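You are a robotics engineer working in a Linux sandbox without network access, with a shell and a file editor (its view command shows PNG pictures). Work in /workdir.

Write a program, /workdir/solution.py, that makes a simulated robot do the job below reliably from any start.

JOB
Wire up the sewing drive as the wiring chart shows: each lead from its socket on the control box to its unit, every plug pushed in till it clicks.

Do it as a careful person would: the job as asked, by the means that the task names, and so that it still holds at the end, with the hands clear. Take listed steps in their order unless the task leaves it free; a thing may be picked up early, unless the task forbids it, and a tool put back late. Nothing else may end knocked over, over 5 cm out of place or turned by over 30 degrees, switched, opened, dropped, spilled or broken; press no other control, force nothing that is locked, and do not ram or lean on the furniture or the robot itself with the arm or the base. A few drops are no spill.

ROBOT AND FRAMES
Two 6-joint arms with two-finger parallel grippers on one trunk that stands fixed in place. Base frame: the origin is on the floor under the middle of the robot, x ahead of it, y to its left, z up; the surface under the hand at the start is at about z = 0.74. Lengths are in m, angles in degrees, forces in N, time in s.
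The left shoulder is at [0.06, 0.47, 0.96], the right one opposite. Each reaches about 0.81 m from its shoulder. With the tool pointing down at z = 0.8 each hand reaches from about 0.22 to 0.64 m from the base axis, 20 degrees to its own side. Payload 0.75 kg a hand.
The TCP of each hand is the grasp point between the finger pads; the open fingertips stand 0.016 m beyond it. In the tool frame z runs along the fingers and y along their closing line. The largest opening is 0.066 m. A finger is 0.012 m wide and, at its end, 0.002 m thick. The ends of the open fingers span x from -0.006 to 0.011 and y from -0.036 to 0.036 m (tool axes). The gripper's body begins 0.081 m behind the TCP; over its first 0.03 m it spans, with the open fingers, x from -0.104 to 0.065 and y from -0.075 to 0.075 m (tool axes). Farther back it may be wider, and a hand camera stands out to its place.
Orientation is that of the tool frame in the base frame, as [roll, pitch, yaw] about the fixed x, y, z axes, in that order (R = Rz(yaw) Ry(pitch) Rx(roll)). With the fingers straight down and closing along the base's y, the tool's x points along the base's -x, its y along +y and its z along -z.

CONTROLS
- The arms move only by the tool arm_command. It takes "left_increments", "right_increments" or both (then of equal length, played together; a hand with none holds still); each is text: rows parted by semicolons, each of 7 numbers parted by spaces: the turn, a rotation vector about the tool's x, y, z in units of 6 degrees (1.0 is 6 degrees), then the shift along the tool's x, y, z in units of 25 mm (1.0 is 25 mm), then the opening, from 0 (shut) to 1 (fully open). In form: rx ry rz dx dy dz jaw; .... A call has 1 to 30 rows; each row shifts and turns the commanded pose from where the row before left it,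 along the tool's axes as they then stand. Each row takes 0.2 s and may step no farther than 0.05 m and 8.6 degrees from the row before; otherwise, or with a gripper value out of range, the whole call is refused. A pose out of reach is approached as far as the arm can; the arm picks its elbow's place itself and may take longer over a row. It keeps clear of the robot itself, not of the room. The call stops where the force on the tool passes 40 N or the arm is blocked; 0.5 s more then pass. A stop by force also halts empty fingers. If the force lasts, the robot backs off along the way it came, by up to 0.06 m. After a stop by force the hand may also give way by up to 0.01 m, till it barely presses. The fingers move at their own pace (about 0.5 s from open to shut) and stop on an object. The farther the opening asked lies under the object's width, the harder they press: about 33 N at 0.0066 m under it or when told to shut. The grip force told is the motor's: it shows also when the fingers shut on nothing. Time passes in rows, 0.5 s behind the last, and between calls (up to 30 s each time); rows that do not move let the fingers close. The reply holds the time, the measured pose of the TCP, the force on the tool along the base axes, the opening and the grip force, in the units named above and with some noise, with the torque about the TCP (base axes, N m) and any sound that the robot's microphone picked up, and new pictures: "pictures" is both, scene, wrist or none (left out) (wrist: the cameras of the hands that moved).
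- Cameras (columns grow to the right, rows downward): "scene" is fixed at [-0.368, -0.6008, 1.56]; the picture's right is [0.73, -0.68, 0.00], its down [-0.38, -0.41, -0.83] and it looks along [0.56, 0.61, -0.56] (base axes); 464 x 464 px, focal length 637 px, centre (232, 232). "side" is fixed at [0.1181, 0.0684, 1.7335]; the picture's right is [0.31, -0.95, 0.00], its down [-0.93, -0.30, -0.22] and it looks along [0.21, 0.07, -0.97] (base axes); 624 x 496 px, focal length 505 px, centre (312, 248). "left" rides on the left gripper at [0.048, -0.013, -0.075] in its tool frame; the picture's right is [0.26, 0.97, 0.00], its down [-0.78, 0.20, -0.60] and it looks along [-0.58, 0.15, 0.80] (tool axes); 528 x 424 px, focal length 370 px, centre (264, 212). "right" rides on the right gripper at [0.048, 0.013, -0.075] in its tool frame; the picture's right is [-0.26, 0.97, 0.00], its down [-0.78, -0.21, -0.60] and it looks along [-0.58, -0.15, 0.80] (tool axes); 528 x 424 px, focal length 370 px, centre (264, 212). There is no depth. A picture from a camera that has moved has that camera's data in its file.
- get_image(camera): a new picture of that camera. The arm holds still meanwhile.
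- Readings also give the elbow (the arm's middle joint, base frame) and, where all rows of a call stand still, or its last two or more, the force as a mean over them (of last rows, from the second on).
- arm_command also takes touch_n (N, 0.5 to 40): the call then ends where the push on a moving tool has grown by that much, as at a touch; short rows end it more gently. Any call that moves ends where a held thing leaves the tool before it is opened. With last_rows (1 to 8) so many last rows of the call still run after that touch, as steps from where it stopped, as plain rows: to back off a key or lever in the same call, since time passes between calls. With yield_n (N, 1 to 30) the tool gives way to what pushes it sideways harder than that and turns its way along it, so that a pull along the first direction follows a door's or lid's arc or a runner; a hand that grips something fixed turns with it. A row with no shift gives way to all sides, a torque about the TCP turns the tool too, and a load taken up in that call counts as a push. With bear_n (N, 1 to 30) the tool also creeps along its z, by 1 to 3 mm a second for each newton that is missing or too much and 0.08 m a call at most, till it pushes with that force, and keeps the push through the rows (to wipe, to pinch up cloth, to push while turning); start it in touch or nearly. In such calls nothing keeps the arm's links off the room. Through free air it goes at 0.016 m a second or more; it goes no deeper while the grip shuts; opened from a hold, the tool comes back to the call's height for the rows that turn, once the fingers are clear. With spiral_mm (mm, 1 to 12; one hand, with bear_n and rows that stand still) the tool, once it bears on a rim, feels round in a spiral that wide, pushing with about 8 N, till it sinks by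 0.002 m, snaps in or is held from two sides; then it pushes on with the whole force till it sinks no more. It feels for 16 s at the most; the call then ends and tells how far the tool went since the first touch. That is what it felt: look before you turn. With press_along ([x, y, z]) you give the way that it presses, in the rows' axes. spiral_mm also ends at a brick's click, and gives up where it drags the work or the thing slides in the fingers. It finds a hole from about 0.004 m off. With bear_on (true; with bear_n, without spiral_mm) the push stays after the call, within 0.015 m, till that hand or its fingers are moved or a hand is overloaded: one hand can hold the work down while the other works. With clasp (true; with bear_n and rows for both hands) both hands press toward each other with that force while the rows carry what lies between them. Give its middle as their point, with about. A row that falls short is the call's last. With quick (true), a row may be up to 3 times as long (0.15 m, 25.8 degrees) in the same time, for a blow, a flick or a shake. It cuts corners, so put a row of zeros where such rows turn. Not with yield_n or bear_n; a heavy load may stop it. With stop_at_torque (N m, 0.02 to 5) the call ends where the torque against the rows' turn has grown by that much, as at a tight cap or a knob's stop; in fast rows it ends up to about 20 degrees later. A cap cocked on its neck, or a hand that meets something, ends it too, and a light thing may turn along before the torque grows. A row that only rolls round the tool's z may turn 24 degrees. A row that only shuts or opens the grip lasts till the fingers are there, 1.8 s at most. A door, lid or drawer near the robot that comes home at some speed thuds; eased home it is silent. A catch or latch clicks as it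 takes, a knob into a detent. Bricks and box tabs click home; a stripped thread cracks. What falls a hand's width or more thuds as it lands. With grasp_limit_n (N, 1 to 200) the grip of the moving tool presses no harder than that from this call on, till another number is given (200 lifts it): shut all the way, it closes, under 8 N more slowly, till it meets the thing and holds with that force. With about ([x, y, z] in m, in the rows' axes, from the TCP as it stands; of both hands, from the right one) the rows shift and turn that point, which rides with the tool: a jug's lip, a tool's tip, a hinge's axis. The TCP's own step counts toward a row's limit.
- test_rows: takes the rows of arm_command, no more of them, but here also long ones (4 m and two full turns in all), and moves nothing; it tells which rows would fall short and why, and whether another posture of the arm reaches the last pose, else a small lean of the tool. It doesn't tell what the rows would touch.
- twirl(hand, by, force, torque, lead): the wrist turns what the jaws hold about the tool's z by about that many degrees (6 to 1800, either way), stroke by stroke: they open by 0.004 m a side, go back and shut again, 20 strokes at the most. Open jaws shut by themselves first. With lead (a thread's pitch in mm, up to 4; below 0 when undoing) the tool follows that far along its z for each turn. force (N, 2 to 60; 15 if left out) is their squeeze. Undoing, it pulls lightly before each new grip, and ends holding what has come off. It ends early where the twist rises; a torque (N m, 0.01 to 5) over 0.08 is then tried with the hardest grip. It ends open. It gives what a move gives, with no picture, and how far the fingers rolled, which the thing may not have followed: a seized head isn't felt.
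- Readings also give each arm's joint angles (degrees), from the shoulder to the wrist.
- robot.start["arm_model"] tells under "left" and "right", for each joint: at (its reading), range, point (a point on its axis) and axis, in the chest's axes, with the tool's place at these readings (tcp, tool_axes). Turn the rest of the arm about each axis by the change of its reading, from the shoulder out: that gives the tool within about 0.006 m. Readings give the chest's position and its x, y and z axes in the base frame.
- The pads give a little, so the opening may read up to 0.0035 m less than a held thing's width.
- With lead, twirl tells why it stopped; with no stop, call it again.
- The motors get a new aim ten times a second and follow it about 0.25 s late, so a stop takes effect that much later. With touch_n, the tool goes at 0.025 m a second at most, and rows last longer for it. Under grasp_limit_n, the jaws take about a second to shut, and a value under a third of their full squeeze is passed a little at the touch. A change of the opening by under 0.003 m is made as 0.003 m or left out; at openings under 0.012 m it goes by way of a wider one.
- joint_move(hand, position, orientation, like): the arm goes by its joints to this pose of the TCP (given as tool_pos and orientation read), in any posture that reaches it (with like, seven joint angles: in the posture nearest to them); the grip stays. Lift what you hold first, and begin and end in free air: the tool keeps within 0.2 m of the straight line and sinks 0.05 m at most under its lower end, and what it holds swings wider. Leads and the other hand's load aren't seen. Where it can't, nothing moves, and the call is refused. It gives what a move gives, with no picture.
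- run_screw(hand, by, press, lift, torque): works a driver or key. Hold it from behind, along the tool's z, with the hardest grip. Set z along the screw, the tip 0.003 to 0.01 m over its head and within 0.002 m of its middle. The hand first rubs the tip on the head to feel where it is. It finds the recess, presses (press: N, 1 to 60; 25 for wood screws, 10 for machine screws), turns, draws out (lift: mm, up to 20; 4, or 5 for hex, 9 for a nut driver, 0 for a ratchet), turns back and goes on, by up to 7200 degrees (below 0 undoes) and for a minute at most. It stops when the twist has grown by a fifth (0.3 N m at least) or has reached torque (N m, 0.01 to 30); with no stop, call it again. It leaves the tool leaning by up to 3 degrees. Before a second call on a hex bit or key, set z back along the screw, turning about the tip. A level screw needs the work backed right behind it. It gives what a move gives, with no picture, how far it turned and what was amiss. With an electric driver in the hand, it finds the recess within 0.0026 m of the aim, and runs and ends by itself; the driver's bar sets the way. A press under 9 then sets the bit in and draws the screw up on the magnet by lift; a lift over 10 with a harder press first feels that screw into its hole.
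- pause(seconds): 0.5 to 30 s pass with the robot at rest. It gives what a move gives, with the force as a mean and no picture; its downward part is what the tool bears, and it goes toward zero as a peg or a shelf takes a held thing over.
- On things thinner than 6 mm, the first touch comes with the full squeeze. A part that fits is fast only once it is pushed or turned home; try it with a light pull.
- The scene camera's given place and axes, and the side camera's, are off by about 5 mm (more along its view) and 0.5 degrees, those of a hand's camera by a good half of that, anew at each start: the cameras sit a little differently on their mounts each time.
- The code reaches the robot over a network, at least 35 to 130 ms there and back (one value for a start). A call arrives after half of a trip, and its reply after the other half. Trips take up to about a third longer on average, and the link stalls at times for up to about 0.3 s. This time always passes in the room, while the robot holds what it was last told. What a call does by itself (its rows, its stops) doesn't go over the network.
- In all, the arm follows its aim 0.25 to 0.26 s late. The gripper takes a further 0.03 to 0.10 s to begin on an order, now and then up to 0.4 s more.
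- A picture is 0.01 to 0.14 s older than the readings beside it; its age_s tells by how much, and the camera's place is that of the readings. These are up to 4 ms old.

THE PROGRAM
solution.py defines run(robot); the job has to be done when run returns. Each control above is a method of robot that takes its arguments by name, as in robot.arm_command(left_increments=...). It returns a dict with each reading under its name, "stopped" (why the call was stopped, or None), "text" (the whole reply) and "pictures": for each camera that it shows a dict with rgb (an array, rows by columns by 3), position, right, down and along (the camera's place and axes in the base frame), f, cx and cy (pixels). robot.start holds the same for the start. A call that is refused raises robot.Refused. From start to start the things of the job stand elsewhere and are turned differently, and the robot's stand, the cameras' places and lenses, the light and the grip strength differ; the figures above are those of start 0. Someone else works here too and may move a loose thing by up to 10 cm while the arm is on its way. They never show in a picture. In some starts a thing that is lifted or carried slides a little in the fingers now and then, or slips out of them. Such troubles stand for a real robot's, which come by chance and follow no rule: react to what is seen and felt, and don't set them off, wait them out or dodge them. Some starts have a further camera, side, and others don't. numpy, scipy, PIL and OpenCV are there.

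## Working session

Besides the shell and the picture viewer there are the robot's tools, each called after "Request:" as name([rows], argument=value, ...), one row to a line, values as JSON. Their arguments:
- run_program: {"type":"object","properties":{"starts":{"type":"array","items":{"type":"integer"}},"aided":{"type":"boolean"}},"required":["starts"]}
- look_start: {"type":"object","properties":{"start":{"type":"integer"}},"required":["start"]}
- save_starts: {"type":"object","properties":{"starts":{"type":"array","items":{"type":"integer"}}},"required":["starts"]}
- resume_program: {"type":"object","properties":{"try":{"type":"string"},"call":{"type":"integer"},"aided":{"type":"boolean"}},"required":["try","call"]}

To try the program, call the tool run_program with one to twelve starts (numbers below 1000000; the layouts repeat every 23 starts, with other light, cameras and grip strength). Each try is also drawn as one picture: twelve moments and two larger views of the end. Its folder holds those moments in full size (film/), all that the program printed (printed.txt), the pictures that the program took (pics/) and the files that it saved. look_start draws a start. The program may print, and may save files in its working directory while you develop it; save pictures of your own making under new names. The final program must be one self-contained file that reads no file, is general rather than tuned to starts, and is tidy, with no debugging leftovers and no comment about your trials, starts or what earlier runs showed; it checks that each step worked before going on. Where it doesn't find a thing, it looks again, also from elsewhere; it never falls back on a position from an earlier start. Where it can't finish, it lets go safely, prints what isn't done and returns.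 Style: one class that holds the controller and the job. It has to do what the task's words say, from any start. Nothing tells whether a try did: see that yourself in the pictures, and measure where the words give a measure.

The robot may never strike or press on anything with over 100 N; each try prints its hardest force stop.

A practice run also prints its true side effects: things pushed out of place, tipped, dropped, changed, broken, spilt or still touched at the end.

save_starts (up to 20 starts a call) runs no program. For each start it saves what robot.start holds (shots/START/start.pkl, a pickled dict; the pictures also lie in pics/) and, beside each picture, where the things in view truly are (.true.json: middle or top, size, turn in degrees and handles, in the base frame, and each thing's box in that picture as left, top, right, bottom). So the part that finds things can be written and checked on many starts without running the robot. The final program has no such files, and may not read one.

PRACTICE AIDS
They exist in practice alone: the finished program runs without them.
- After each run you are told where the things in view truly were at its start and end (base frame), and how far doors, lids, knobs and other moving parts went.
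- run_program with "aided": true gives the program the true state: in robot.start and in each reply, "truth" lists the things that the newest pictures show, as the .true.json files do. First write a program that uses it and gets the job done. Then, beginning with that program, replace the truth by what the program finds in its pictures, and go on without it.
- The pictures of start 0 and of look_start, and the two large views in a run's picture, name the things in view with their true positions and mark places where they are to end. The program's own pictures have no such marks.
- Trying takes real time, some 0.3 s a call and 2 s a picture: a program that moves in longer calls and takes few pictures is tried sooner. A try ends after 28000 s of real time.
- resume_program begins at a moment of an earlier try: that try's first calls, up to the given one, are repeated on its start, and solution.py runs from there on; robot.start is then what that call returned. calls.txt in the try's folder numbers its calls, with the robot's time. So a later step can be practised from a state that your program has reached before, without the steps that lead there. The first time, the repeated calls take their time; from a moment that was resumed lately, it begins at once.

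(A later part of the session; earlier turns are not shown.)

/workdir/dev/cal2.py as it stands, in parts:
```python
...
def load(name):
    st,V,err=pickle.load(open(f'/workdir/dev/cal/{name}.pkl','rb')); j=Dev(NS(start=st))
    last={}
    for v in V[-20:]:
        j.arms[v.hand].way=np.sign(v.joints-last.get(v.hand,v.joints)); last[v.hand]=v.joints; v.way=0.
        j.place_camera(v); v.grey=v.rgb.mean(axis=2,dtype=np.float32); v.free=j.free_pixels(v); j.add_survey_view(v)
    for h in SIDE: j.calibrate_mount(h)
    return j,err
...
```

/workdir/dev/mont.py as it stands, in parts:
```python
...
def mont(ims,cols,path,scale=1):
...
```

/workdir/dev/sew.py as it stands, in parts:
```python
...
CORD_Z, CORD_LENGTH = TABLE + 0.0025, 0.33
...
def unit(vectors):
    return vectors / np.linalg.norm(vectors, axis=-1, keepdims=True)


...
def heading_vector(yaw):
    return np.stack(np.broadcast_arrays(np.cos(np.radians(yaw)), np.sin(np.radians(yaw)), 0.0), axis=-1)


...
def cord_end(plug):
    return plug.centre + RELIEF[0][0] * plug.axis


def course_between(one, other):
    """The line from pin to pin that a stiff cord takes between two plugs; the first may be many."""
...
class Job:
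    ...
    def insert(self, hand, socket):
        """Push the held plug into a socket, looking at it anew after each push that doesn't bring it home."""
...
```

View /workdir/v/a.png

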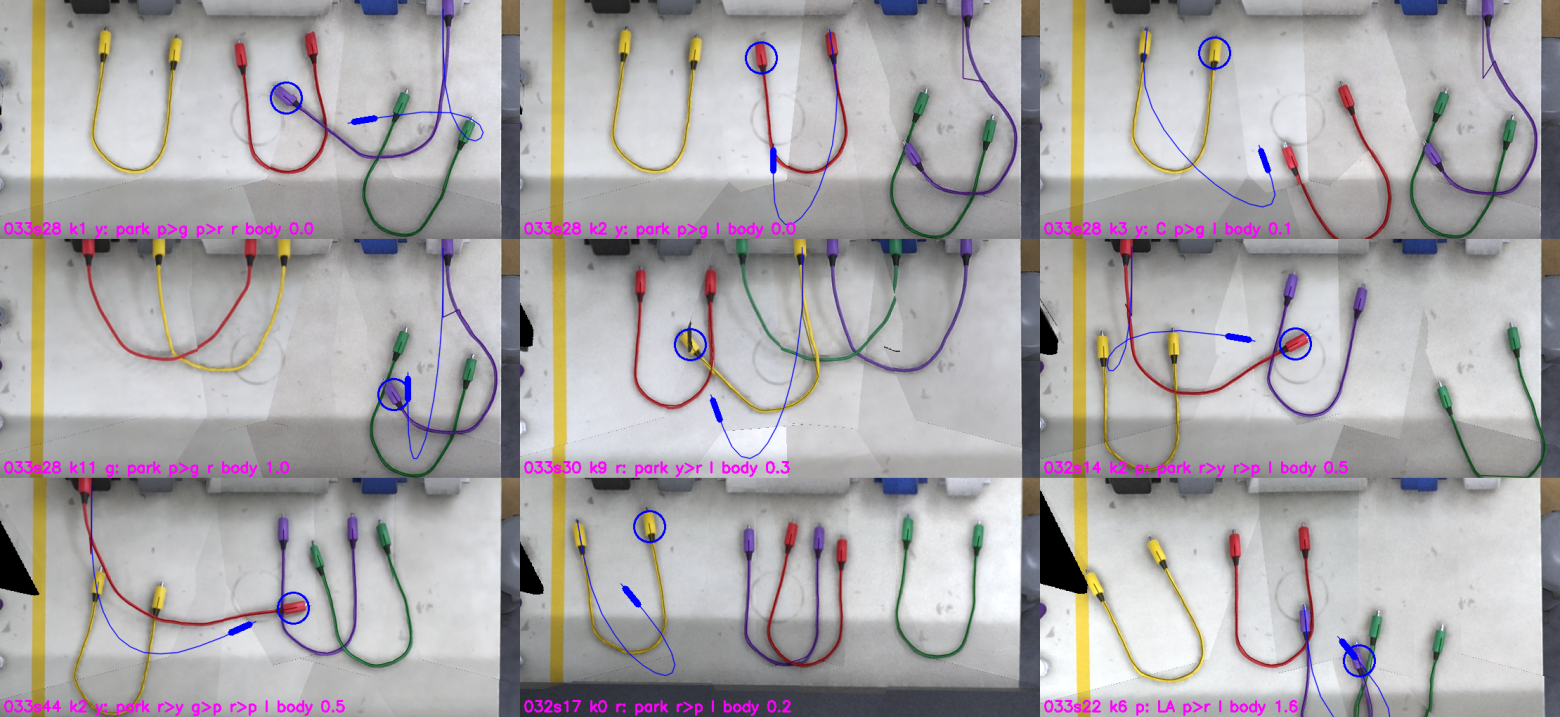

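```bash
cd /workdir/dev; cat > cords.py <<'E'
from harness import *; import glob,os
R=[]
for d in sorted(glob.glob('/workdir/runs/03[023]*')):
    last={}
    for k in range(2,24):
        if not os.path.exists(f'{d}/s{k}.pkl'): break
        st,D=pickle.load(gzip.open(f'{d}/s{k}.pkl','rb'))
        for c,line in D['courses'].items():
            P=[p for p in D['plugs'] if p.colour==c]; ends=[]
            # plugs as they were at the scan: first points of the course
            if len(line)<40: continue
            if c in last and np.linalg.norm(last[c][0]-line[0])+np.linalg.norm(last[c][-1]-line[-1])<.01: continue
            if c in last and np.linalg.norm(last[c][0]-line[-1])+np.linalg.norm(last[c][-1]-line[0])<.01: continue
            last[c]=line; R.append((os.path.basename(d),k,c,line,len(P)))
pickle.dump(R,open('cords.pkl','wb')); print(len(R))
E
python3 cords.py; cat > cords2.py <<'E'
from harness import *; from mont import *
def elastica(one,other,L=CORD_LENGTH):
    start,end=(cord_end(p)[...,:2]@[1,1j] for p in(one,other)); chord=(end-start)[...,None]
    first,last=(np.angle((a[...,:2]@[1,1j])[...,None]/chord) for a in(-one.axis,other.axis))
    share=(np.arange(14)+.5)/14; waves=np.sin(np.pi*np.outer([1,2],share)); ang=first+(last-first)*share
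    for _ in range(12):
        pieces=np.exp(1j*ang)*L/14; miss=np.abs(chord)-pieces.sum(-1,keepdims=True); a,b=np.moveaxis(1j*pieces@waves.T,-1,0)[...,None]
        det=(np.conj(a)*b).imag; k=det/(det**2+1e-6)
        ang=ang+np.clip((np.conj(miss)*b).imag*k,-.4,.4)*waves[0]+np.clip((np.conj(a)*miss).imag*k,-.4,.4)*waves[1]
    line=start[...,None]+np.cumsum(np.insert(pieces,0,0,axis=-1),axis=-1)*chord/np.abs(chord)
    return np.stack([line.real,line.imag,np.full(line.shape,CORD_Z)],-1),np.diff(ang,axis=-1)
R=pickle.load(open('cords.pkl','rb')); out=[]
def end(a,b,wired):
    ax=unit((a-b)*[1,1,0]); return NS(centre=a-.017*ax,axis=ax) if wired else NS(centre=b+.0251*ax,axis=ax)
dense=lambda l:np.linspace(l[:-1,:2],l[1:,:2],8).reshape(-1,2)
for name,k,c,line,n in R:
    A,B=end(line[0],line[1],False),end(line[-1],line[-2],n==1); pts=line[2:-2,:2]
    e,cur=elastica(A,B); b=course_between(A,B); d=[cKDTree(dense(x)).query(pts)[0].max() for x in(b,e)]
    out.append((*d,(cur**2).sum()*14,n,line,b,e))
D=np.array([o[:4] for o in out])
for n in(1,2):
    m=D[:,3]==n; print(n,m.sum(),'bezier',np.percentile(D[m,0]*1e3,[50,75,90,97]).round(),'elastica',np.percentile(D[m,1]*1e3,[50,75,90,97]).round(),'energy',np.percentile(D[m,2],[10,50,75,90,97,100]).round(1))
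P=lambda x,y,a:NS(centre=np.array([x,y,.747]),axis=heading_vector(a))
for n,a,b in [('U.10',P(.4,0,0),P(.4,.1,0)),('U.07',P(.4,0,0),P(.4,.07,0)),('U.14',P(.4,0,0),P(.4,.14,0)),('bad28',P(.284,-.18,-21),P(.476,-.25,0)),('28 settled',P(.29,-.18,30),P(.476,-.25,0)),
  ('clear',P(.284,.018,0),P(.45,-.06,9)),('y30',P(.34,.1,20),P(.534,-.015,0)),('arch',P(.48,0,0),P(.48,.18,0)),('14',P(.39,.06,-100),P(.48,.3,0)),('half',P(.285,.119,0),P(.478,.25,0)),('s16',P(.302,.23,20),P(.445,.33,-3)),('s18',P(.308,.1,-20),P(.418,.227,-10))]:
    print(n,((elastica(a,b)[1]**2).sum()*14).round(1),end='; ')
ims=[]
for i in np.argsort(-D[:,:2].max(1))[:72:3]:
    im=np.full((300,300,3),255,np.uint8); c=out[i][4][:,:2].mean(0)
    for l,col in zip(out[i][4:],[(0,0,0),(0,0,255),(255,0,0)]): cv2.polylines(im,[((c-l[:,:2])[:,::-1]*800+150).astype(np.int32)],False,col,2 if col==(0,0,0) else 1,cv2.LINE_AA)
    cv2.putText(im,'%.0f'%D[i,2],(5,20),0,.7,(0,0,0),1); ims.append(im)
mont(ims,8,'/workdir/v/a.png',.6)
E
python3 cords2.py
```

```text
210
1 64 bezier [19. 27. 50. 62.] elastica [15. 17. 20. 23.] energy [ 4.6  6.7  9.2 14.2 23.6 25.7]
2 146 bezier [18. 22. 29. 37.] elastica [13. 15. 20. 34.] energy [12.1 18.  18.3 19.5 22.2 42.4]
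U.10 18.0; U.07 22.3; U.14 13.5; bad28 23.8; 28 settled 15.7; clear 17.1; y30 13.2; arch 10.4; 14 12.3; half 16.6; s16 18.3; s18 12.7; 
```

View /workdir/v/a.png

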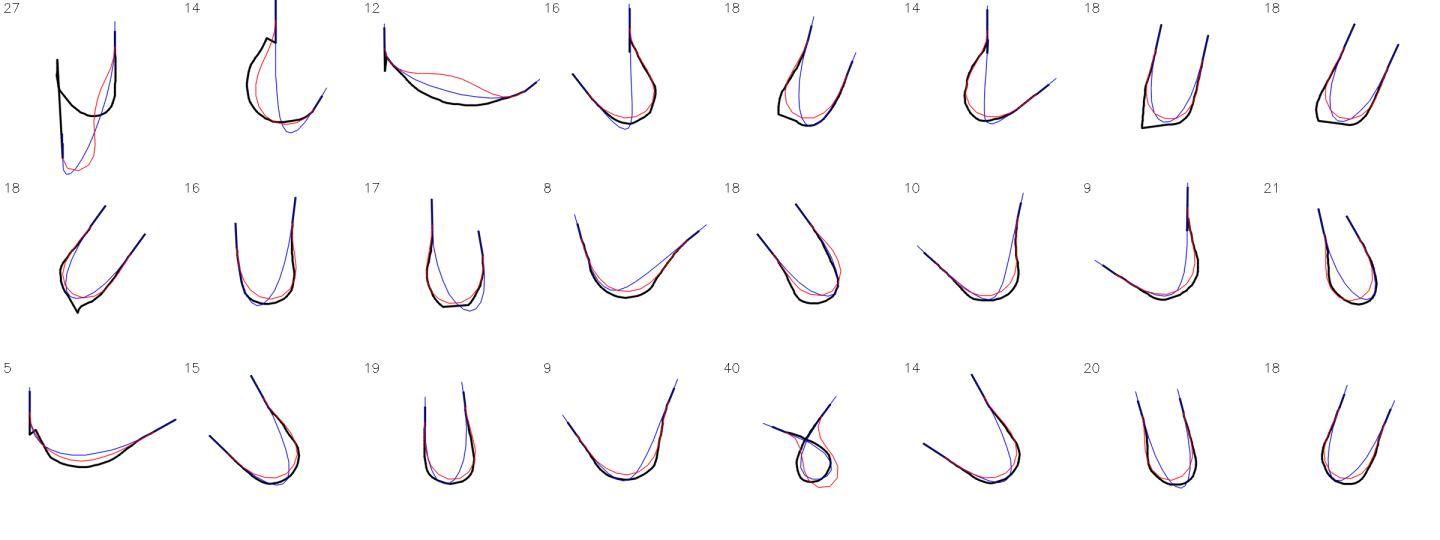

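```bash
cd /workdir/dev; for L in .345 .355 .365; do sed "s/L=CORD_LENGTH/L=$L/" cords2.py > /tmp/c2.py; cp /tmp/c2.py c2tmp.py; python3 c2tmp.py | cut -c1-330; echo; done; rm c2tmp.py; grep -n "CORD_LENGTH\|course_between\|sharpest" sew.py
```

```text
1 64 bezier [19. 27. 50. 62.] elastica [ 7. 10. 14. 16.] energy [ 5.3  7.6  9.9 15.1 24.1 26.1]
2 146 bezier [18. 22. 29. 37.] elastica [ 7.  9. 16. 33.] energy [13.1 18.6 18.9 20.1 21.8 43. ]
U.10 18.6; U.07 22.7; U.14 14.1; bad28 23.2; 28 settled 16.3; clear 17.3; y30 13.4; arch 10.9; 14 13.7; half 16.0; s16 18.4; s18 13.3; 

1 64 bezier [19. 27. 50. 62.] elastica [ 7. 10. 13. 16.] energy [ 5.8  8.3 10.4 15.7 24.4 26.3]
2 146 bezier [18. 22. 29. 37.] elastica [ 5.  7. 14. 32.] energy [13.6 19.  19.3 20.3 21.9 43.4]
U.10 19.0; U.07 23.0; U.14 14.5; bad28 22.9; 28 settled 16.7; clear 17.4; y30 13.7; arch 11.2; 14 14.6; half 15.8; s16 18.5; s18 13.7; 

1 64 bezier [19. 27. 50. 62.] elastica [12. 13. 14. 18.] energy [ 6.4  8.9 10.9 16.3 24.6 26.5]
2 146 bezier [18. 22. 29. 37.] elastica [ 8. 10. 15. 34.] energy [14.2 19.3 19.6 20.5 22.1 43.7]
U.10 19.3; U.07 23.3; U.14 14.9; bad28 22.7; 28 settled 17.1; clear 17.6; y30 13.9; arch 11.6; 14 15.5; half 15.6; s16 18.6; s18 14.1; 

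60:CORD_Z, CORD_LENGTH = TABLE + 0.0025, 0.33
170:def course_between(one, other):
180:        swing = swing + step * np.sign(CORD_LENGTH - length)[..., None, None]
193:def sharpest_bend(lines):
907:        while len(cord) < CORD_LENGTH / 0.008 and unseen < 5:
923:        whole = int(CORD_LENGTH / 0.008) + 5
1143:        span, courses = cord_end(laid) - cord_end(mate), course_between(laid, mate)
1145:        cost = (np.maximum(np.linalg.norm(span, axis=1) - 0.73 * CORD_LENGTH, 0) / give)**2
1147:        cost += (np.maximum(sharpest_bend(courses) - 55, 0) / 25)**2
```

```bash
cd /workdir/dev; wc -l sew.py; sed -n 1,420p sew.py
```

```text
1610 sew.py
"""Wire up the sewing drive: four leads, each from its socket on the control box to its unit."""
from itertools import combinations, permutations, product
from types import SimpleNamespace

import cv2
import numpy as np
from scipy.ndimage import maximum_filter
from scipy.optimize import least_squares
from scipy.spatial import cKDTree
from scipy.spatial.transform import Rotation

# Lengths are in m; constants and tool attitudes are in degrees, joint angles in radians.
SIDE = {"left": 1.0, "right": -1.0}
TABLE = 0.74
UP = np.array([0.0, 0.0, 1.0])

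# The arm, from the waist to the wrist's roll: its safe range, the dead band that friction leaves
# round each joint's aim, and the sag of that band's middle.
JOINT_RANGE = np.radians([[-120, -60, 28, -120, 16, -168], [120, 67, 150, 120, 115, 168]])
PLAY = np.radians([0.55, 1.45, 0.9, 0.4, 0.4, 0.6])
SAG = np.radians([0.0, 0.5, 0.0, 0.0, 0.15, 0.0])
# The joints' stiffness (N m per rad), and how far the waist may lag before the arm counts as blocked.
STIFFNESS = np.array([70.0, 250.0, 210.0, 40.0, 120.0, 15.0])
WAIST_LAG = np.radians(7.2)
# Likely size of an arm's errors: the joints' offsets, its camera's turn and shift, and the gears' backlash.
ERROR_SIZE = np.r_[np.radians([1, 1, 1, 3, 1.5, 2.5]), [np.radians(0.25)] * 3, [0.003] * 3, [np.radians(0.12)] * 6]
OFFSETS, EYE_TURN, EYE_SHIFT, BACKLASH = slice(0, 6), slice(6, 9), slice(9, 12), slice(12, 18)
JAW_SPAN, RELEASE_WIDTH, GRIP_WIDTH = 0.066, 0.024, 0.0135
TIP_Z = 0.016
# A finger's rear, front, inner and outer face: where each is at the tip, and how it slopes behind it.
FINGER = np.array([[0.0082, 0.202], [-0.0016, -0.351], [0.0, 0.096], [0.002, 0.436]])

# The gripper behind the fingers, as boxes in the tool's frame: rail, hand camera, front housing, wrist.
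GRIPPER = (((-0.03, 0.018), (-0.075, 0.075), (-0.10, -0.072)), ((0.035, 0.065), (-0.03, 0.03), (-0.095, -0.07)),
           ((-0.12, -0.06), (-0.03, 0.03), (-0.14, -0.095)), ((-0.04, 0.03), (-0.03, 0.03), (-0.23, -0.13)))

# The robot's own deck, as a box in the base frame.
DECK = ([-0.3, -0.7, 0.0], [0.175, 0.7, 0.85])

# The wiring chart, and each lead's hue (degrees) and saturation.
WIRING = {"green": ("A", "FOOT LIFT"), "red": ("B", "MOTOR"), "yellow": ("C", "TREADLE"), "purple": ("D", "LAMP")}
HUES = {"green": (148, 0.45), "red": (-3, 0.68), "yellow": (50, 0.67), "purple": (262, 0.46)}

# The drive: each socket's place along the row (to the left of the box's middle), and how bright
# its housing is beside its metal ring.
SOCKET_Z = TABLE + 0.042
SOCKETS = {"A": (0.063, 1.3), "B": (0.021, 1.3), "C": (-0.021, 1.3), "D": (-0.063, 1.3),
           "MOTOR": (0.25, 0.0), "TREADLE": (0.16, 0.5), "FOOT LIFT": (-0.16, 0.2), "LAMP": (-0.25, 1.3)}
# What stands on the table, as boxes in the row's frame (into the faces, to the left, top): the control
# box, the chart, the neighbouring workplace, and each unit's housing, knob and feet.
FIXTURES = [(0.0, 0.10, -0.088, 0.088, 0.85), (0.085, 0.5, -0.5, 0.5, 0.87), (0.12, 0.5, -0.5, 0.9, 1.02), (-0.5, 0.5, 0.36, 0.9, 0.80)] + [
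    (near, 0.06, along - half, along + half, top) for along in (-0.25, -0.16, 0.16, 0.25)
    for near, half, top in ((0.0, 0.025, 0.812), (0.01, 0.02, 0.875), (0.01, 0.04, 0.75))]

# A plug: the radius of its coloured body and of its black relief along its axis, from its middle.
BODY = ((-0.0132, 0.0062), (-0.0114, 0.0074), (0.0163, 0.00726), (0.017, 0.006))
RELIEF = ((-0.0251, 0.003), (-0.0132, 0.0049))
PIN_TIP, PIN_LENGTH, PLUG_RADIUS = 0.026, 0.009, 0.0075
PLUG_Z = TABLE + PLUG_RADIUS
CORD_Z, CORD_LENGTH = TABLE + 0.0025, 0.33
# A wired lead's cord makes an arch: how far in front of the faces it begins, and its depth plus half its width.
ARCH_FOOT, ARCH_SIZE = 0.042, 0.23
HOVER = 0.055

# The top view of the table: 1 mm cells, x down the rows and y along the columns.
MAP_CORNER, MAP_SHAPE = np.array([0.15, -0.55, PLUG_Z]), (450, 1100)


def unit(vectors):
    return vectors / np.linalg.norm(vectors, axis=-1, keepdims=True)


def turn(vector):
    return Rotation.from_rotvec(vector).as_matrix()


def turn_of(matrix):
    return Rotation.from_matrix(matrix).as_rotvec()


def attitude(yaw=0.0, lean=0.0, roll=0.0):
    """Tool axes with the fingers down, leant forward, rolled to the left and turned to a heading."""
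    angles = np.stack(np.broadcast_arrays(180.0 - np.asarray(lean), roll, yaw), axis=-1)
    return Rotation.from_euler("yxz", angles, degrees=True).as_matrix()


def heading_vector(yaw):
    return np.stack(np.broadcast_arrays(np.cos(np.radians(yaw)), np.sin(np.radians(yaw)), 0.0), axis=-1)


def heading_of(vector):
    return np.degrees(np.arctan2(vector[..., 1], vector[..., 0]))


def options(*ranges):
    """All combinations of the values, as one array for each range."""
    return np.array(list(product(*ranges)), float).T


def turned(axes, points):
    """Each point turned by its axes."""
    return (axes @ points[..., None])[..., 0]


def box_gap(points, low, high):
    return np.linalg.norm(points - np.clip(points, low, high), axis=-1)


def cheapest(choices):
    return min(choices, key=lambda choice: choice.cost)


def socket_pattern(housing, pitch, blur):
    """What a socket looks like from the front: a dark hole in a metal ring in its housing."""
    half = int(0.0061 / pitch)
    fine = (np.arange(5 * (2 * half + 1)) - 5 * half - 2) * pitch / 5
    radius = np.hypot(*np.meshgrid(fine, fine))
    levels = np.select([radius < 0.0031, radius < 0.0039], [0.0, 1.0], housing).astype(np.float32)
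    levels = cv2.GaussianBlur(levels, (0, 0), min(blur, 0.0005) * 5 / pitch)
    return cv2.resize(levels, (2 * half + 1,) * 2, interpolation=cv2.INTER_AREA)


def peak_of(score):
    """Column and row of a map's highest value, to a fraction of a cell."""
    row, column = np.array(np.unravel_index(score[1:-1, 1:-1].argmax(), np.array(score.shape) - 2)) + 1
    triples = score[row, column - 1:column + 2], score[row - 1:row + 2, column]
    return np.array([column, row]) + [np.clip((a - c) / min(2 * (a - 2 * b + c), -1e-9), -1, 1) for a, b, c in triples]


def finger_faces(width, back):
    """Where a finger's rear, front, inner and outer faces are so far behind its tip."""
    rear, front, inner, outer = (tip + slope * back for tip, slope in FINGER)
    return rear, front, inner + width / 2, outer + width / 2


def finger_corners(width, back):
    """Both fingers' corners (inner rear, inner front, outer front, outer rear) so far behind the tips."""
    rear, front, inner, outer = finger_faces(width, back)
    finger = np.c_[[rear, front, front, rear], [inner, inner, outer, outer], np.full(4, TIP_Z - back)]
    return np.array([finger, finger * [1, -1, 1]])


def gripper_points(width):
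    """Points all over the gripper, in the tool's frame."""
    corners = np.array([finger_corners(width, back) for back in np.arange(0.0, 0.073, 0.008)])
    fingers = np.linspace(corners[:, :, ::2], corners[:, :, 1::2], 4).reshape(-1, 3)
    return np.vstack([fingers] + [options(np.linspace(*x, 3), np.linspace(*y, 5), z).T for x, y, z in GRIPPER])


def intrusion(points, tcp, axes, width):
    """For each pose, how much of these points lies in or between the fingers; about 3 for a cord under their tips."""
    x, y, z = np.moveaxis((points - tcp[:, None]) @ axes, -1, 0)
    rear, front, _, outer = finger_faces(width[:, None], TIP_Z - z)
    inside = np.minimum.reduce([rear - x, x - front, outer - np.abs(y), 3 * (TIP_Z - z)])
    return np.maximum(inside + 0.001, 0).sum(axis=1) / 0.08


def plug_points(plug, shape):
    """Rings of points on a part of a plug."""
    side = unit(np.cross(plug.axis, UP))
    angles = np.linspace(0, 2 * np.pi, 32, endpoint=False)[:, None]
    ring = np.cos(angles) * side + np.sin(angles) * np.cross(side, plug.axis)
    return np.vstack([plug.centre + along * plug.axis + radius * ring for along, radius in shape])


def cord_end(plug):
    return plug.centre + RELIEF[0][0] * plug.axis


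def course_between(one, other):
    """The line from pin to pin that a stiff cord takes between two plugs; the first may be many."""
    share = np.linspace(0, 1, 13)[:, None]
    weights = (1 - share)**3, 3 * share * (1 - share)**2, 3 * share**2 * (1 - share), share**3
    start, end, axis = cord_end(one)[..., None, :], cord_end(other), one.axis[..., None, :]
    swing = np.full(start.shape[:-1] + (1,), 0.15)
    for step in 0.07 / 2**np.arange(5):
        knots = start, start - swing * axis, end - swing * other.axis, end
        cord = sum(weight * knot for weight, knot in zip(weights, knots))
        length = np.linalg.norm(np.diff(cord, axis=-2), axis=-1).sum(axis=-1)
        swing = swing + step * np.sign(CORD_LENGTH - length)[..., None, None]
    tips = one.centre[..., None, :] + PIN_TIP * axis, np.broadcast_to(other.centre + PIN_TIP * other.axis, start.shape)
    return np.concatenate([tips[0], cord, tips[1]], axis=-2)


def crossings(lines, other):
    """How often each piece of these lines crosses another line, seen from above."""
    one, other = lines[..., :2] @ [[1], [1j]], other[:, :2] @ [1, 1j]
    beside_one = (np.conj(np.diff(one, axis=-2)) * (other - one[..., :-1, :])).imag > 0
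    beside_other = (np.conj(np.diff(other)) * (one - other[:-1])).imag > 0
    return (np.diff(beside_one, axis=-1) & np.diff(beside_other, axis=-2)).sum(axis=-1)


def sharpest_bend(lines):
    """The largest angle (degrees) between two pieces in a row of each line, seen from above."""
    pieces = np.diff(lines[..., :2] @ [1, 1j])
    return np.abs(np.angle(pieces[..., 1:] * np.conj(pieces[..., :-1]), deg=True)).max(axis=-1)


def holding(axis, yaw, roll):
    """Tool axes that give a direction in the tool's frame this heading, level, with the hand rolled about it."""
    up = unit(axis[2] * axis - UP)
    angles = np.stack(np.broadcast_arrays(roll, yaw), axis=-1)
    return Rotation.from_euler("xz", angles, degrees=True).as_matrix() @ np.array([axis, np.cross(up, axis), up])


def map_pixels(points):
    return (points - MAP_CORNER)[..., 1::-1] * 1000 + 0.5


def fill_hull(mask, pixels, value):
    cv2.fillConvexPoly(mask, cv2.convexHull(np.clip(pixels, -1e4, 1e4).astype(np.int32)), value)


def widened(mask, margin):
    return cv2.dilate(mask.astype(np.uint8), np.ones((2 * margin + 1,) * 2, np.uint8))


def sample(image, pixels):
    """Image values at pixel positions (an array of rows of them); zero outside."""
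    at = (pixels - 0.5).astype(np.float32)
    return cv2.remap(image, at[..., 0], at[..., 1], cv2.INTER_LINEAR)


def find_edges(inside, pixels, normals, reach):
    """Where the map `inside` falls off most steeply along each outward normal, and by how much."""
    steps = np.arange(-reach - 1, reach + 1.1, 0.5)
    profile = sample(inside, pixels[:, None] + steps[:, None] * normals[:, None])
    drop = profile[:, :-4] - profile[:, 4:]
    best = np.clip(drop.argmax(axis=1), 1, drop.shape[1] - 2)
    before, peak, after = (drop[np.arange(len(best)), best + k] for k in (-1, 0, 1))
    fraction = np.clip((before - after) / np.minimum(2 * (before - 2 * peak + after), -1e-6), -1, 1)
    return pixels + (steps[best + 2] + 0.5 * fraction)[:, None] * normals, peak


class Job:
    def __init__(self, robot):
        self.robot = robot
        self.now = robot.start
        self.arms = {}
        for hand in SIDE:
            self.set_up_arm(hand)
        self.survey_views = []
        self.matches = []
        self.sightings = []
        self.sockets = {name: SimpleNamespace(name=name, along=along, housing=housing, wired=False,
                                              setbacks=0, misses=0, moves=0, made_room=False, spots=[])
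                        for name, (along, housing) in SOCKETS.items()}
        self.row = np.zeros(3)
        self.plugs = []
        self.views = []
        self.courses = {}
        self.pinned_by = {}
        self.lead_in_work = None
        self.clearings = dict.fromkeys(WIRING, 0)
        self.dice = np.random.default_rng(0)
        self.clicks = 0

    # ---- Kinematics ----

    def set_up_arm(self, hand):
        model = self.now["arm_model"][hand]
        points = np.array(model["point"])
        upper = points[3] - points[1]
        self.arms[hand] = arm = SimpleNamespace(
            shoulder=points[1] + self.now["chest position"],
            upper=np.linalg.norm(upper),
            crook=np.arctan2(np.hypot(*upper[:2]), upper[2]) - np.radians(model["at"][1]),
            fore=np.linalg.norm(points[5] - points[3]),
            hand=np.linalg.norm(model["tcp"] - points[5]),
            error=np.zeros_like(ERROR_SIZE), sag=SAG.copy(), play=PLAY.copy(), way=np.zeros(6),
            jaw=1.0, finger_edges=None, white=None, held=None)
        arm.aim = self.read_joints(hand)
        tcp, axes = self.forward(hand, arm.aim)
        picture = self.now["pictures"][hand]
        arm.eye = (picture["position"] - tcp) @ axes
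        arm.eye_axes = axes.T @ self.picture_axes(picture)
        arm.f, arm.centre = picture["f"], np.array([picture["cx"], picture["cy"]])

    def forward(self, hand, joints):
        """The TCP and the tool's axes at these joint angles (one set or many)."""
        arm = self.arms[hand]
        waist, shoulder, elbow = np.moveaxis(joints[..., :3], -1, 0)
        upper = Rotation.from_euler("ZY", np.stack([waist, shoulder + arm.crook], axis=-1))
        fore = Rotation.from_euler("ZY", np.stack([waist, shoulder + elbow], axis=-1))
        axes = (fore * Rotation.from_euler("ZYZ", joints[..., 3:])).as_matrix()
        return arm.shoulder + upper.apply(UP * arm.upper) + fore.apply(UP * arm.fore) + axes[..., 2] * arm.hand, axes

    def inverse(self, hand, tcp, axes):
        """Joint angles for these poses; a pose too far away gets a straight elbow."""
        arm = self.arms[hand]
        wrist = tcp - axes[..., 2] * arm.hand - arm.shoulder
        x, y, z = np.moveaxis(wrist, -1, 0)
        span = np.linalg.norm(wrist, axis=-1)
        bend = np.arccos(np.clip((span**2 - arm.upper**2 - arm.fore**2) / (2 * arm.upper * arm.fore), -1, 1))
        rise = np.arctan2(np.hypot(x, y), z) - np.arctan2(arm.fore * np.sin(bend), arm.upper + arm.fore * np.cos(bend))
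        waist = np.arctan2(y, x)
        fore = Rotation.from_euler("ZY", np.stack([waist, rise + bend], axis=-1))
        wrist_angles = (fore.inv() * Rotation.from_matrix(axes)).as_euler("ZYZ")
        return np.concatenate([np.stack([waist, rise - arm.crook, bend + arm.crook], axis=-1), wrist_angles], axis=-1)

    @staticmethod
    def joint_room(joints):
        """How far (degrees) the nearest joint is from the end of its safe range."""
        return np.degrees(np.minimum(joints - JOINT_RANGE[0], JOINT_RANGE[1] - joints).min(axis=-1))

    def read_joints(self, hand):
        axes = Rotation.from_euler("xyz", self.now[hand + "_orientation"], degrees=True).as_matrix()
        return self.inverse(hand, np.array(self.now[hand + "_tool_pos"]), axes)

    def joints(self, hand):
        """The true joint angles: the motors' readings plus the calibrated offsets."""
        return self.read_joints(hand) + self.arms[hand].error[OFFSETS]

    def pose(self, hand):
        return self.forward(hand, self.joints(hand))

    def place_of(self, hand, point):
        """Where a point that rides with the tool is."""
        tcp, axes = self.pose(hand)
        return tcp + axes @ point

    def jacobian(self, hand, point):
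        """How a point that rides with the tool moves with each joint."""
        tcp, axes = self.forward(hand, self.joints(hand) + np.vstack([np.zeros(6), 1e-4 * np.eye(6)]))
        places = tcp + axes @ point
        return (places[1:] - places[0]).T / 1e-4

    # ---- Motion ----

    def send(self, hand, aims):
        """Play a list of joint aims; false if the arm stopped or fell short."""
        arm = self.arms[hand]
        aims = np.vstack([self.joint_path(hand, start, goal, 0.045, 8.0) for start, goal in zip([arm.aim, *aims], aims)])
        for first in range(0, len(aims), 30):
            part = np.array([arm.aim, *aims[first:first + 30]])
            tcp, axes = self.forward(hand, part)
            back = axes[:-1].transpose(0, 2, 1)
            turns = np.degrees(turn_of(back @ axes[1:])) / 6.0
            shifts = turned(back, np.diff(tcp, axis=0)) / 0.025
            rows = "; ".join(" ".join(f"{v:.5f}" for v in (*a, *b, arm.jaw)) for a, b in zip(turns, shifts))
            self.now = self.robot.arm_command(**{hand + "_increments": rows})
            self.clicks += "snap" in self.now["text"] or "click" in self.now["text"]
            if self.now["stopped"] or "out of reach" in self.now["text"]:
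                arm.aim, arm.sag = self.read_joints(hand), SAG.copy()
                return False
            arm.aim = part[-1]
        return True

    def follow(self, hand, path):
        """Go along a path of true joint angles, aiming ahead by each joint's dead band."""
        arm = self.arms[hand]
        aim, passed, way, aims = arm.aim, self.joints(hand), np.zeros(6), []
        for joints in path:
            moving = np.abs(joints - passed) > np.radians([0.025, 0.025, 0.04, 0.15, 0.15, 0.2])
            way = np.where(moving, np.sign(joints - passed), way)
            passed = np.where(moving, joints, passed)
            aim = np.where(moving, joints - arm.error[OFFSETS] - arm.sag + way * arm.play / 2, aim)
            aims.append(aim)
        if not self.send(hand, aims):
            return False
        arm.sag = np.where(way != 0, self.read_joints(hand) - arm.aim + way * arm.play / 2, arm.sag)
        arm.way = np.where(way != 0, way, arm.way)
        return True

    def strain(self, hand):
        """How far something has held the tool back since the arm last hung free."""
        return np.linalg.norm(self.jacobian(hand, np.zeros(3)) @ (self.arms[hand].sag - SAG))

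    def hang_free(self, hand):
        """With nothing touching the tool, what is left of the joints' lag is a drift of the commanded pose."""
        arm = self.arms[hand]
        arm.aim, arm.sag = arm.aim + arm.sag - SAG, SAG.copy()

    def relax(self, hand):
        """Stop pushing or pulling, and stay in place."""
        self.arms[hand].sag = SAG.copy()
        self.send(hand, self.joint_path(hand, self.arms[hand].aim, self.read_joints(hand) - SAG, 0.015))

    def lead(self, hand, path):
        """Go along a path; with a plug in the hand bit by bit, giving up if its cord catches."""
        for part in np.array_split(path, (len(path) + 1) // 2 if self.arms[hand].held else 1):
            if not self.follow(hand, part):
                return False
            if self.arms[hand].held and self.strain(hand) > 0.016:
                self.relax(hand)
                return False
        self.hang_free(hand)
        return True

    def measure_play(self, hand):
        """Rock all joints to and fro to learn their dead bands."""
        arm, lags = self.arms[hand], []
        middle = self.read_joints(hand)
        for way in (1, -1, 1, -1):
            if not self.send(hand, np.linspace(arm.aim, middle + way * np.radians(2.0), 4)[1:]):
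                return
            lags.append(way * (arm.aim - self.read_joints(hand)))
        arm.play = np.clip(np.sum(lags, axis=0) / 2, 0.5 * PLAY, 1.7 * PLAY)
        arm.sag = lags[-1] - arm.play / 2

    def straight_path(self, hand, start, tcp, axes, step):
        """Joint angles along the straight line from a posture to a pose."""
        here, facing = self.forward(hand, start)
        twist = turn_of(facing.T @ axes)
        count = int(max(np.linalg.norm(tcp - here) / step, np.linalg.norm(twist) / np.radians(6.0))) + 1
        share = np.arange(1, count + 1)[:, None] / count
        return self.inverse(hand, here + share * (tcp - here), facing @ turn(share * twist))

    def joint_path(self, hand, start, goal, step=0.03, degrees=6.0):
        """Joint angles evenly between two postures, close enough together to be rows."""
        tcp, axes = self.forward(hand, np.linspace(start, goal, 11))
        shift = np.linalg.norm(np.diff(tcp, axis=0), axis=1).max()
        twist = np.linalg.norm(turn_of(axes[:-1].transpose(0, 2, 1) @ axes[1:]), axis=1).max()
        return np.linspace(start, goal, int(10 * max(shift / step, twist / np.radians(degrees))) + 2)[1:]

    def move(self, hand, tcp, axes, step=0.012):
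        """Go straight to a pose."""
        return self.follow(hand, self.straight_path(hand, self.joints(hand), tcp, axes, step))

    def shift(self, hand, *offsets):
```

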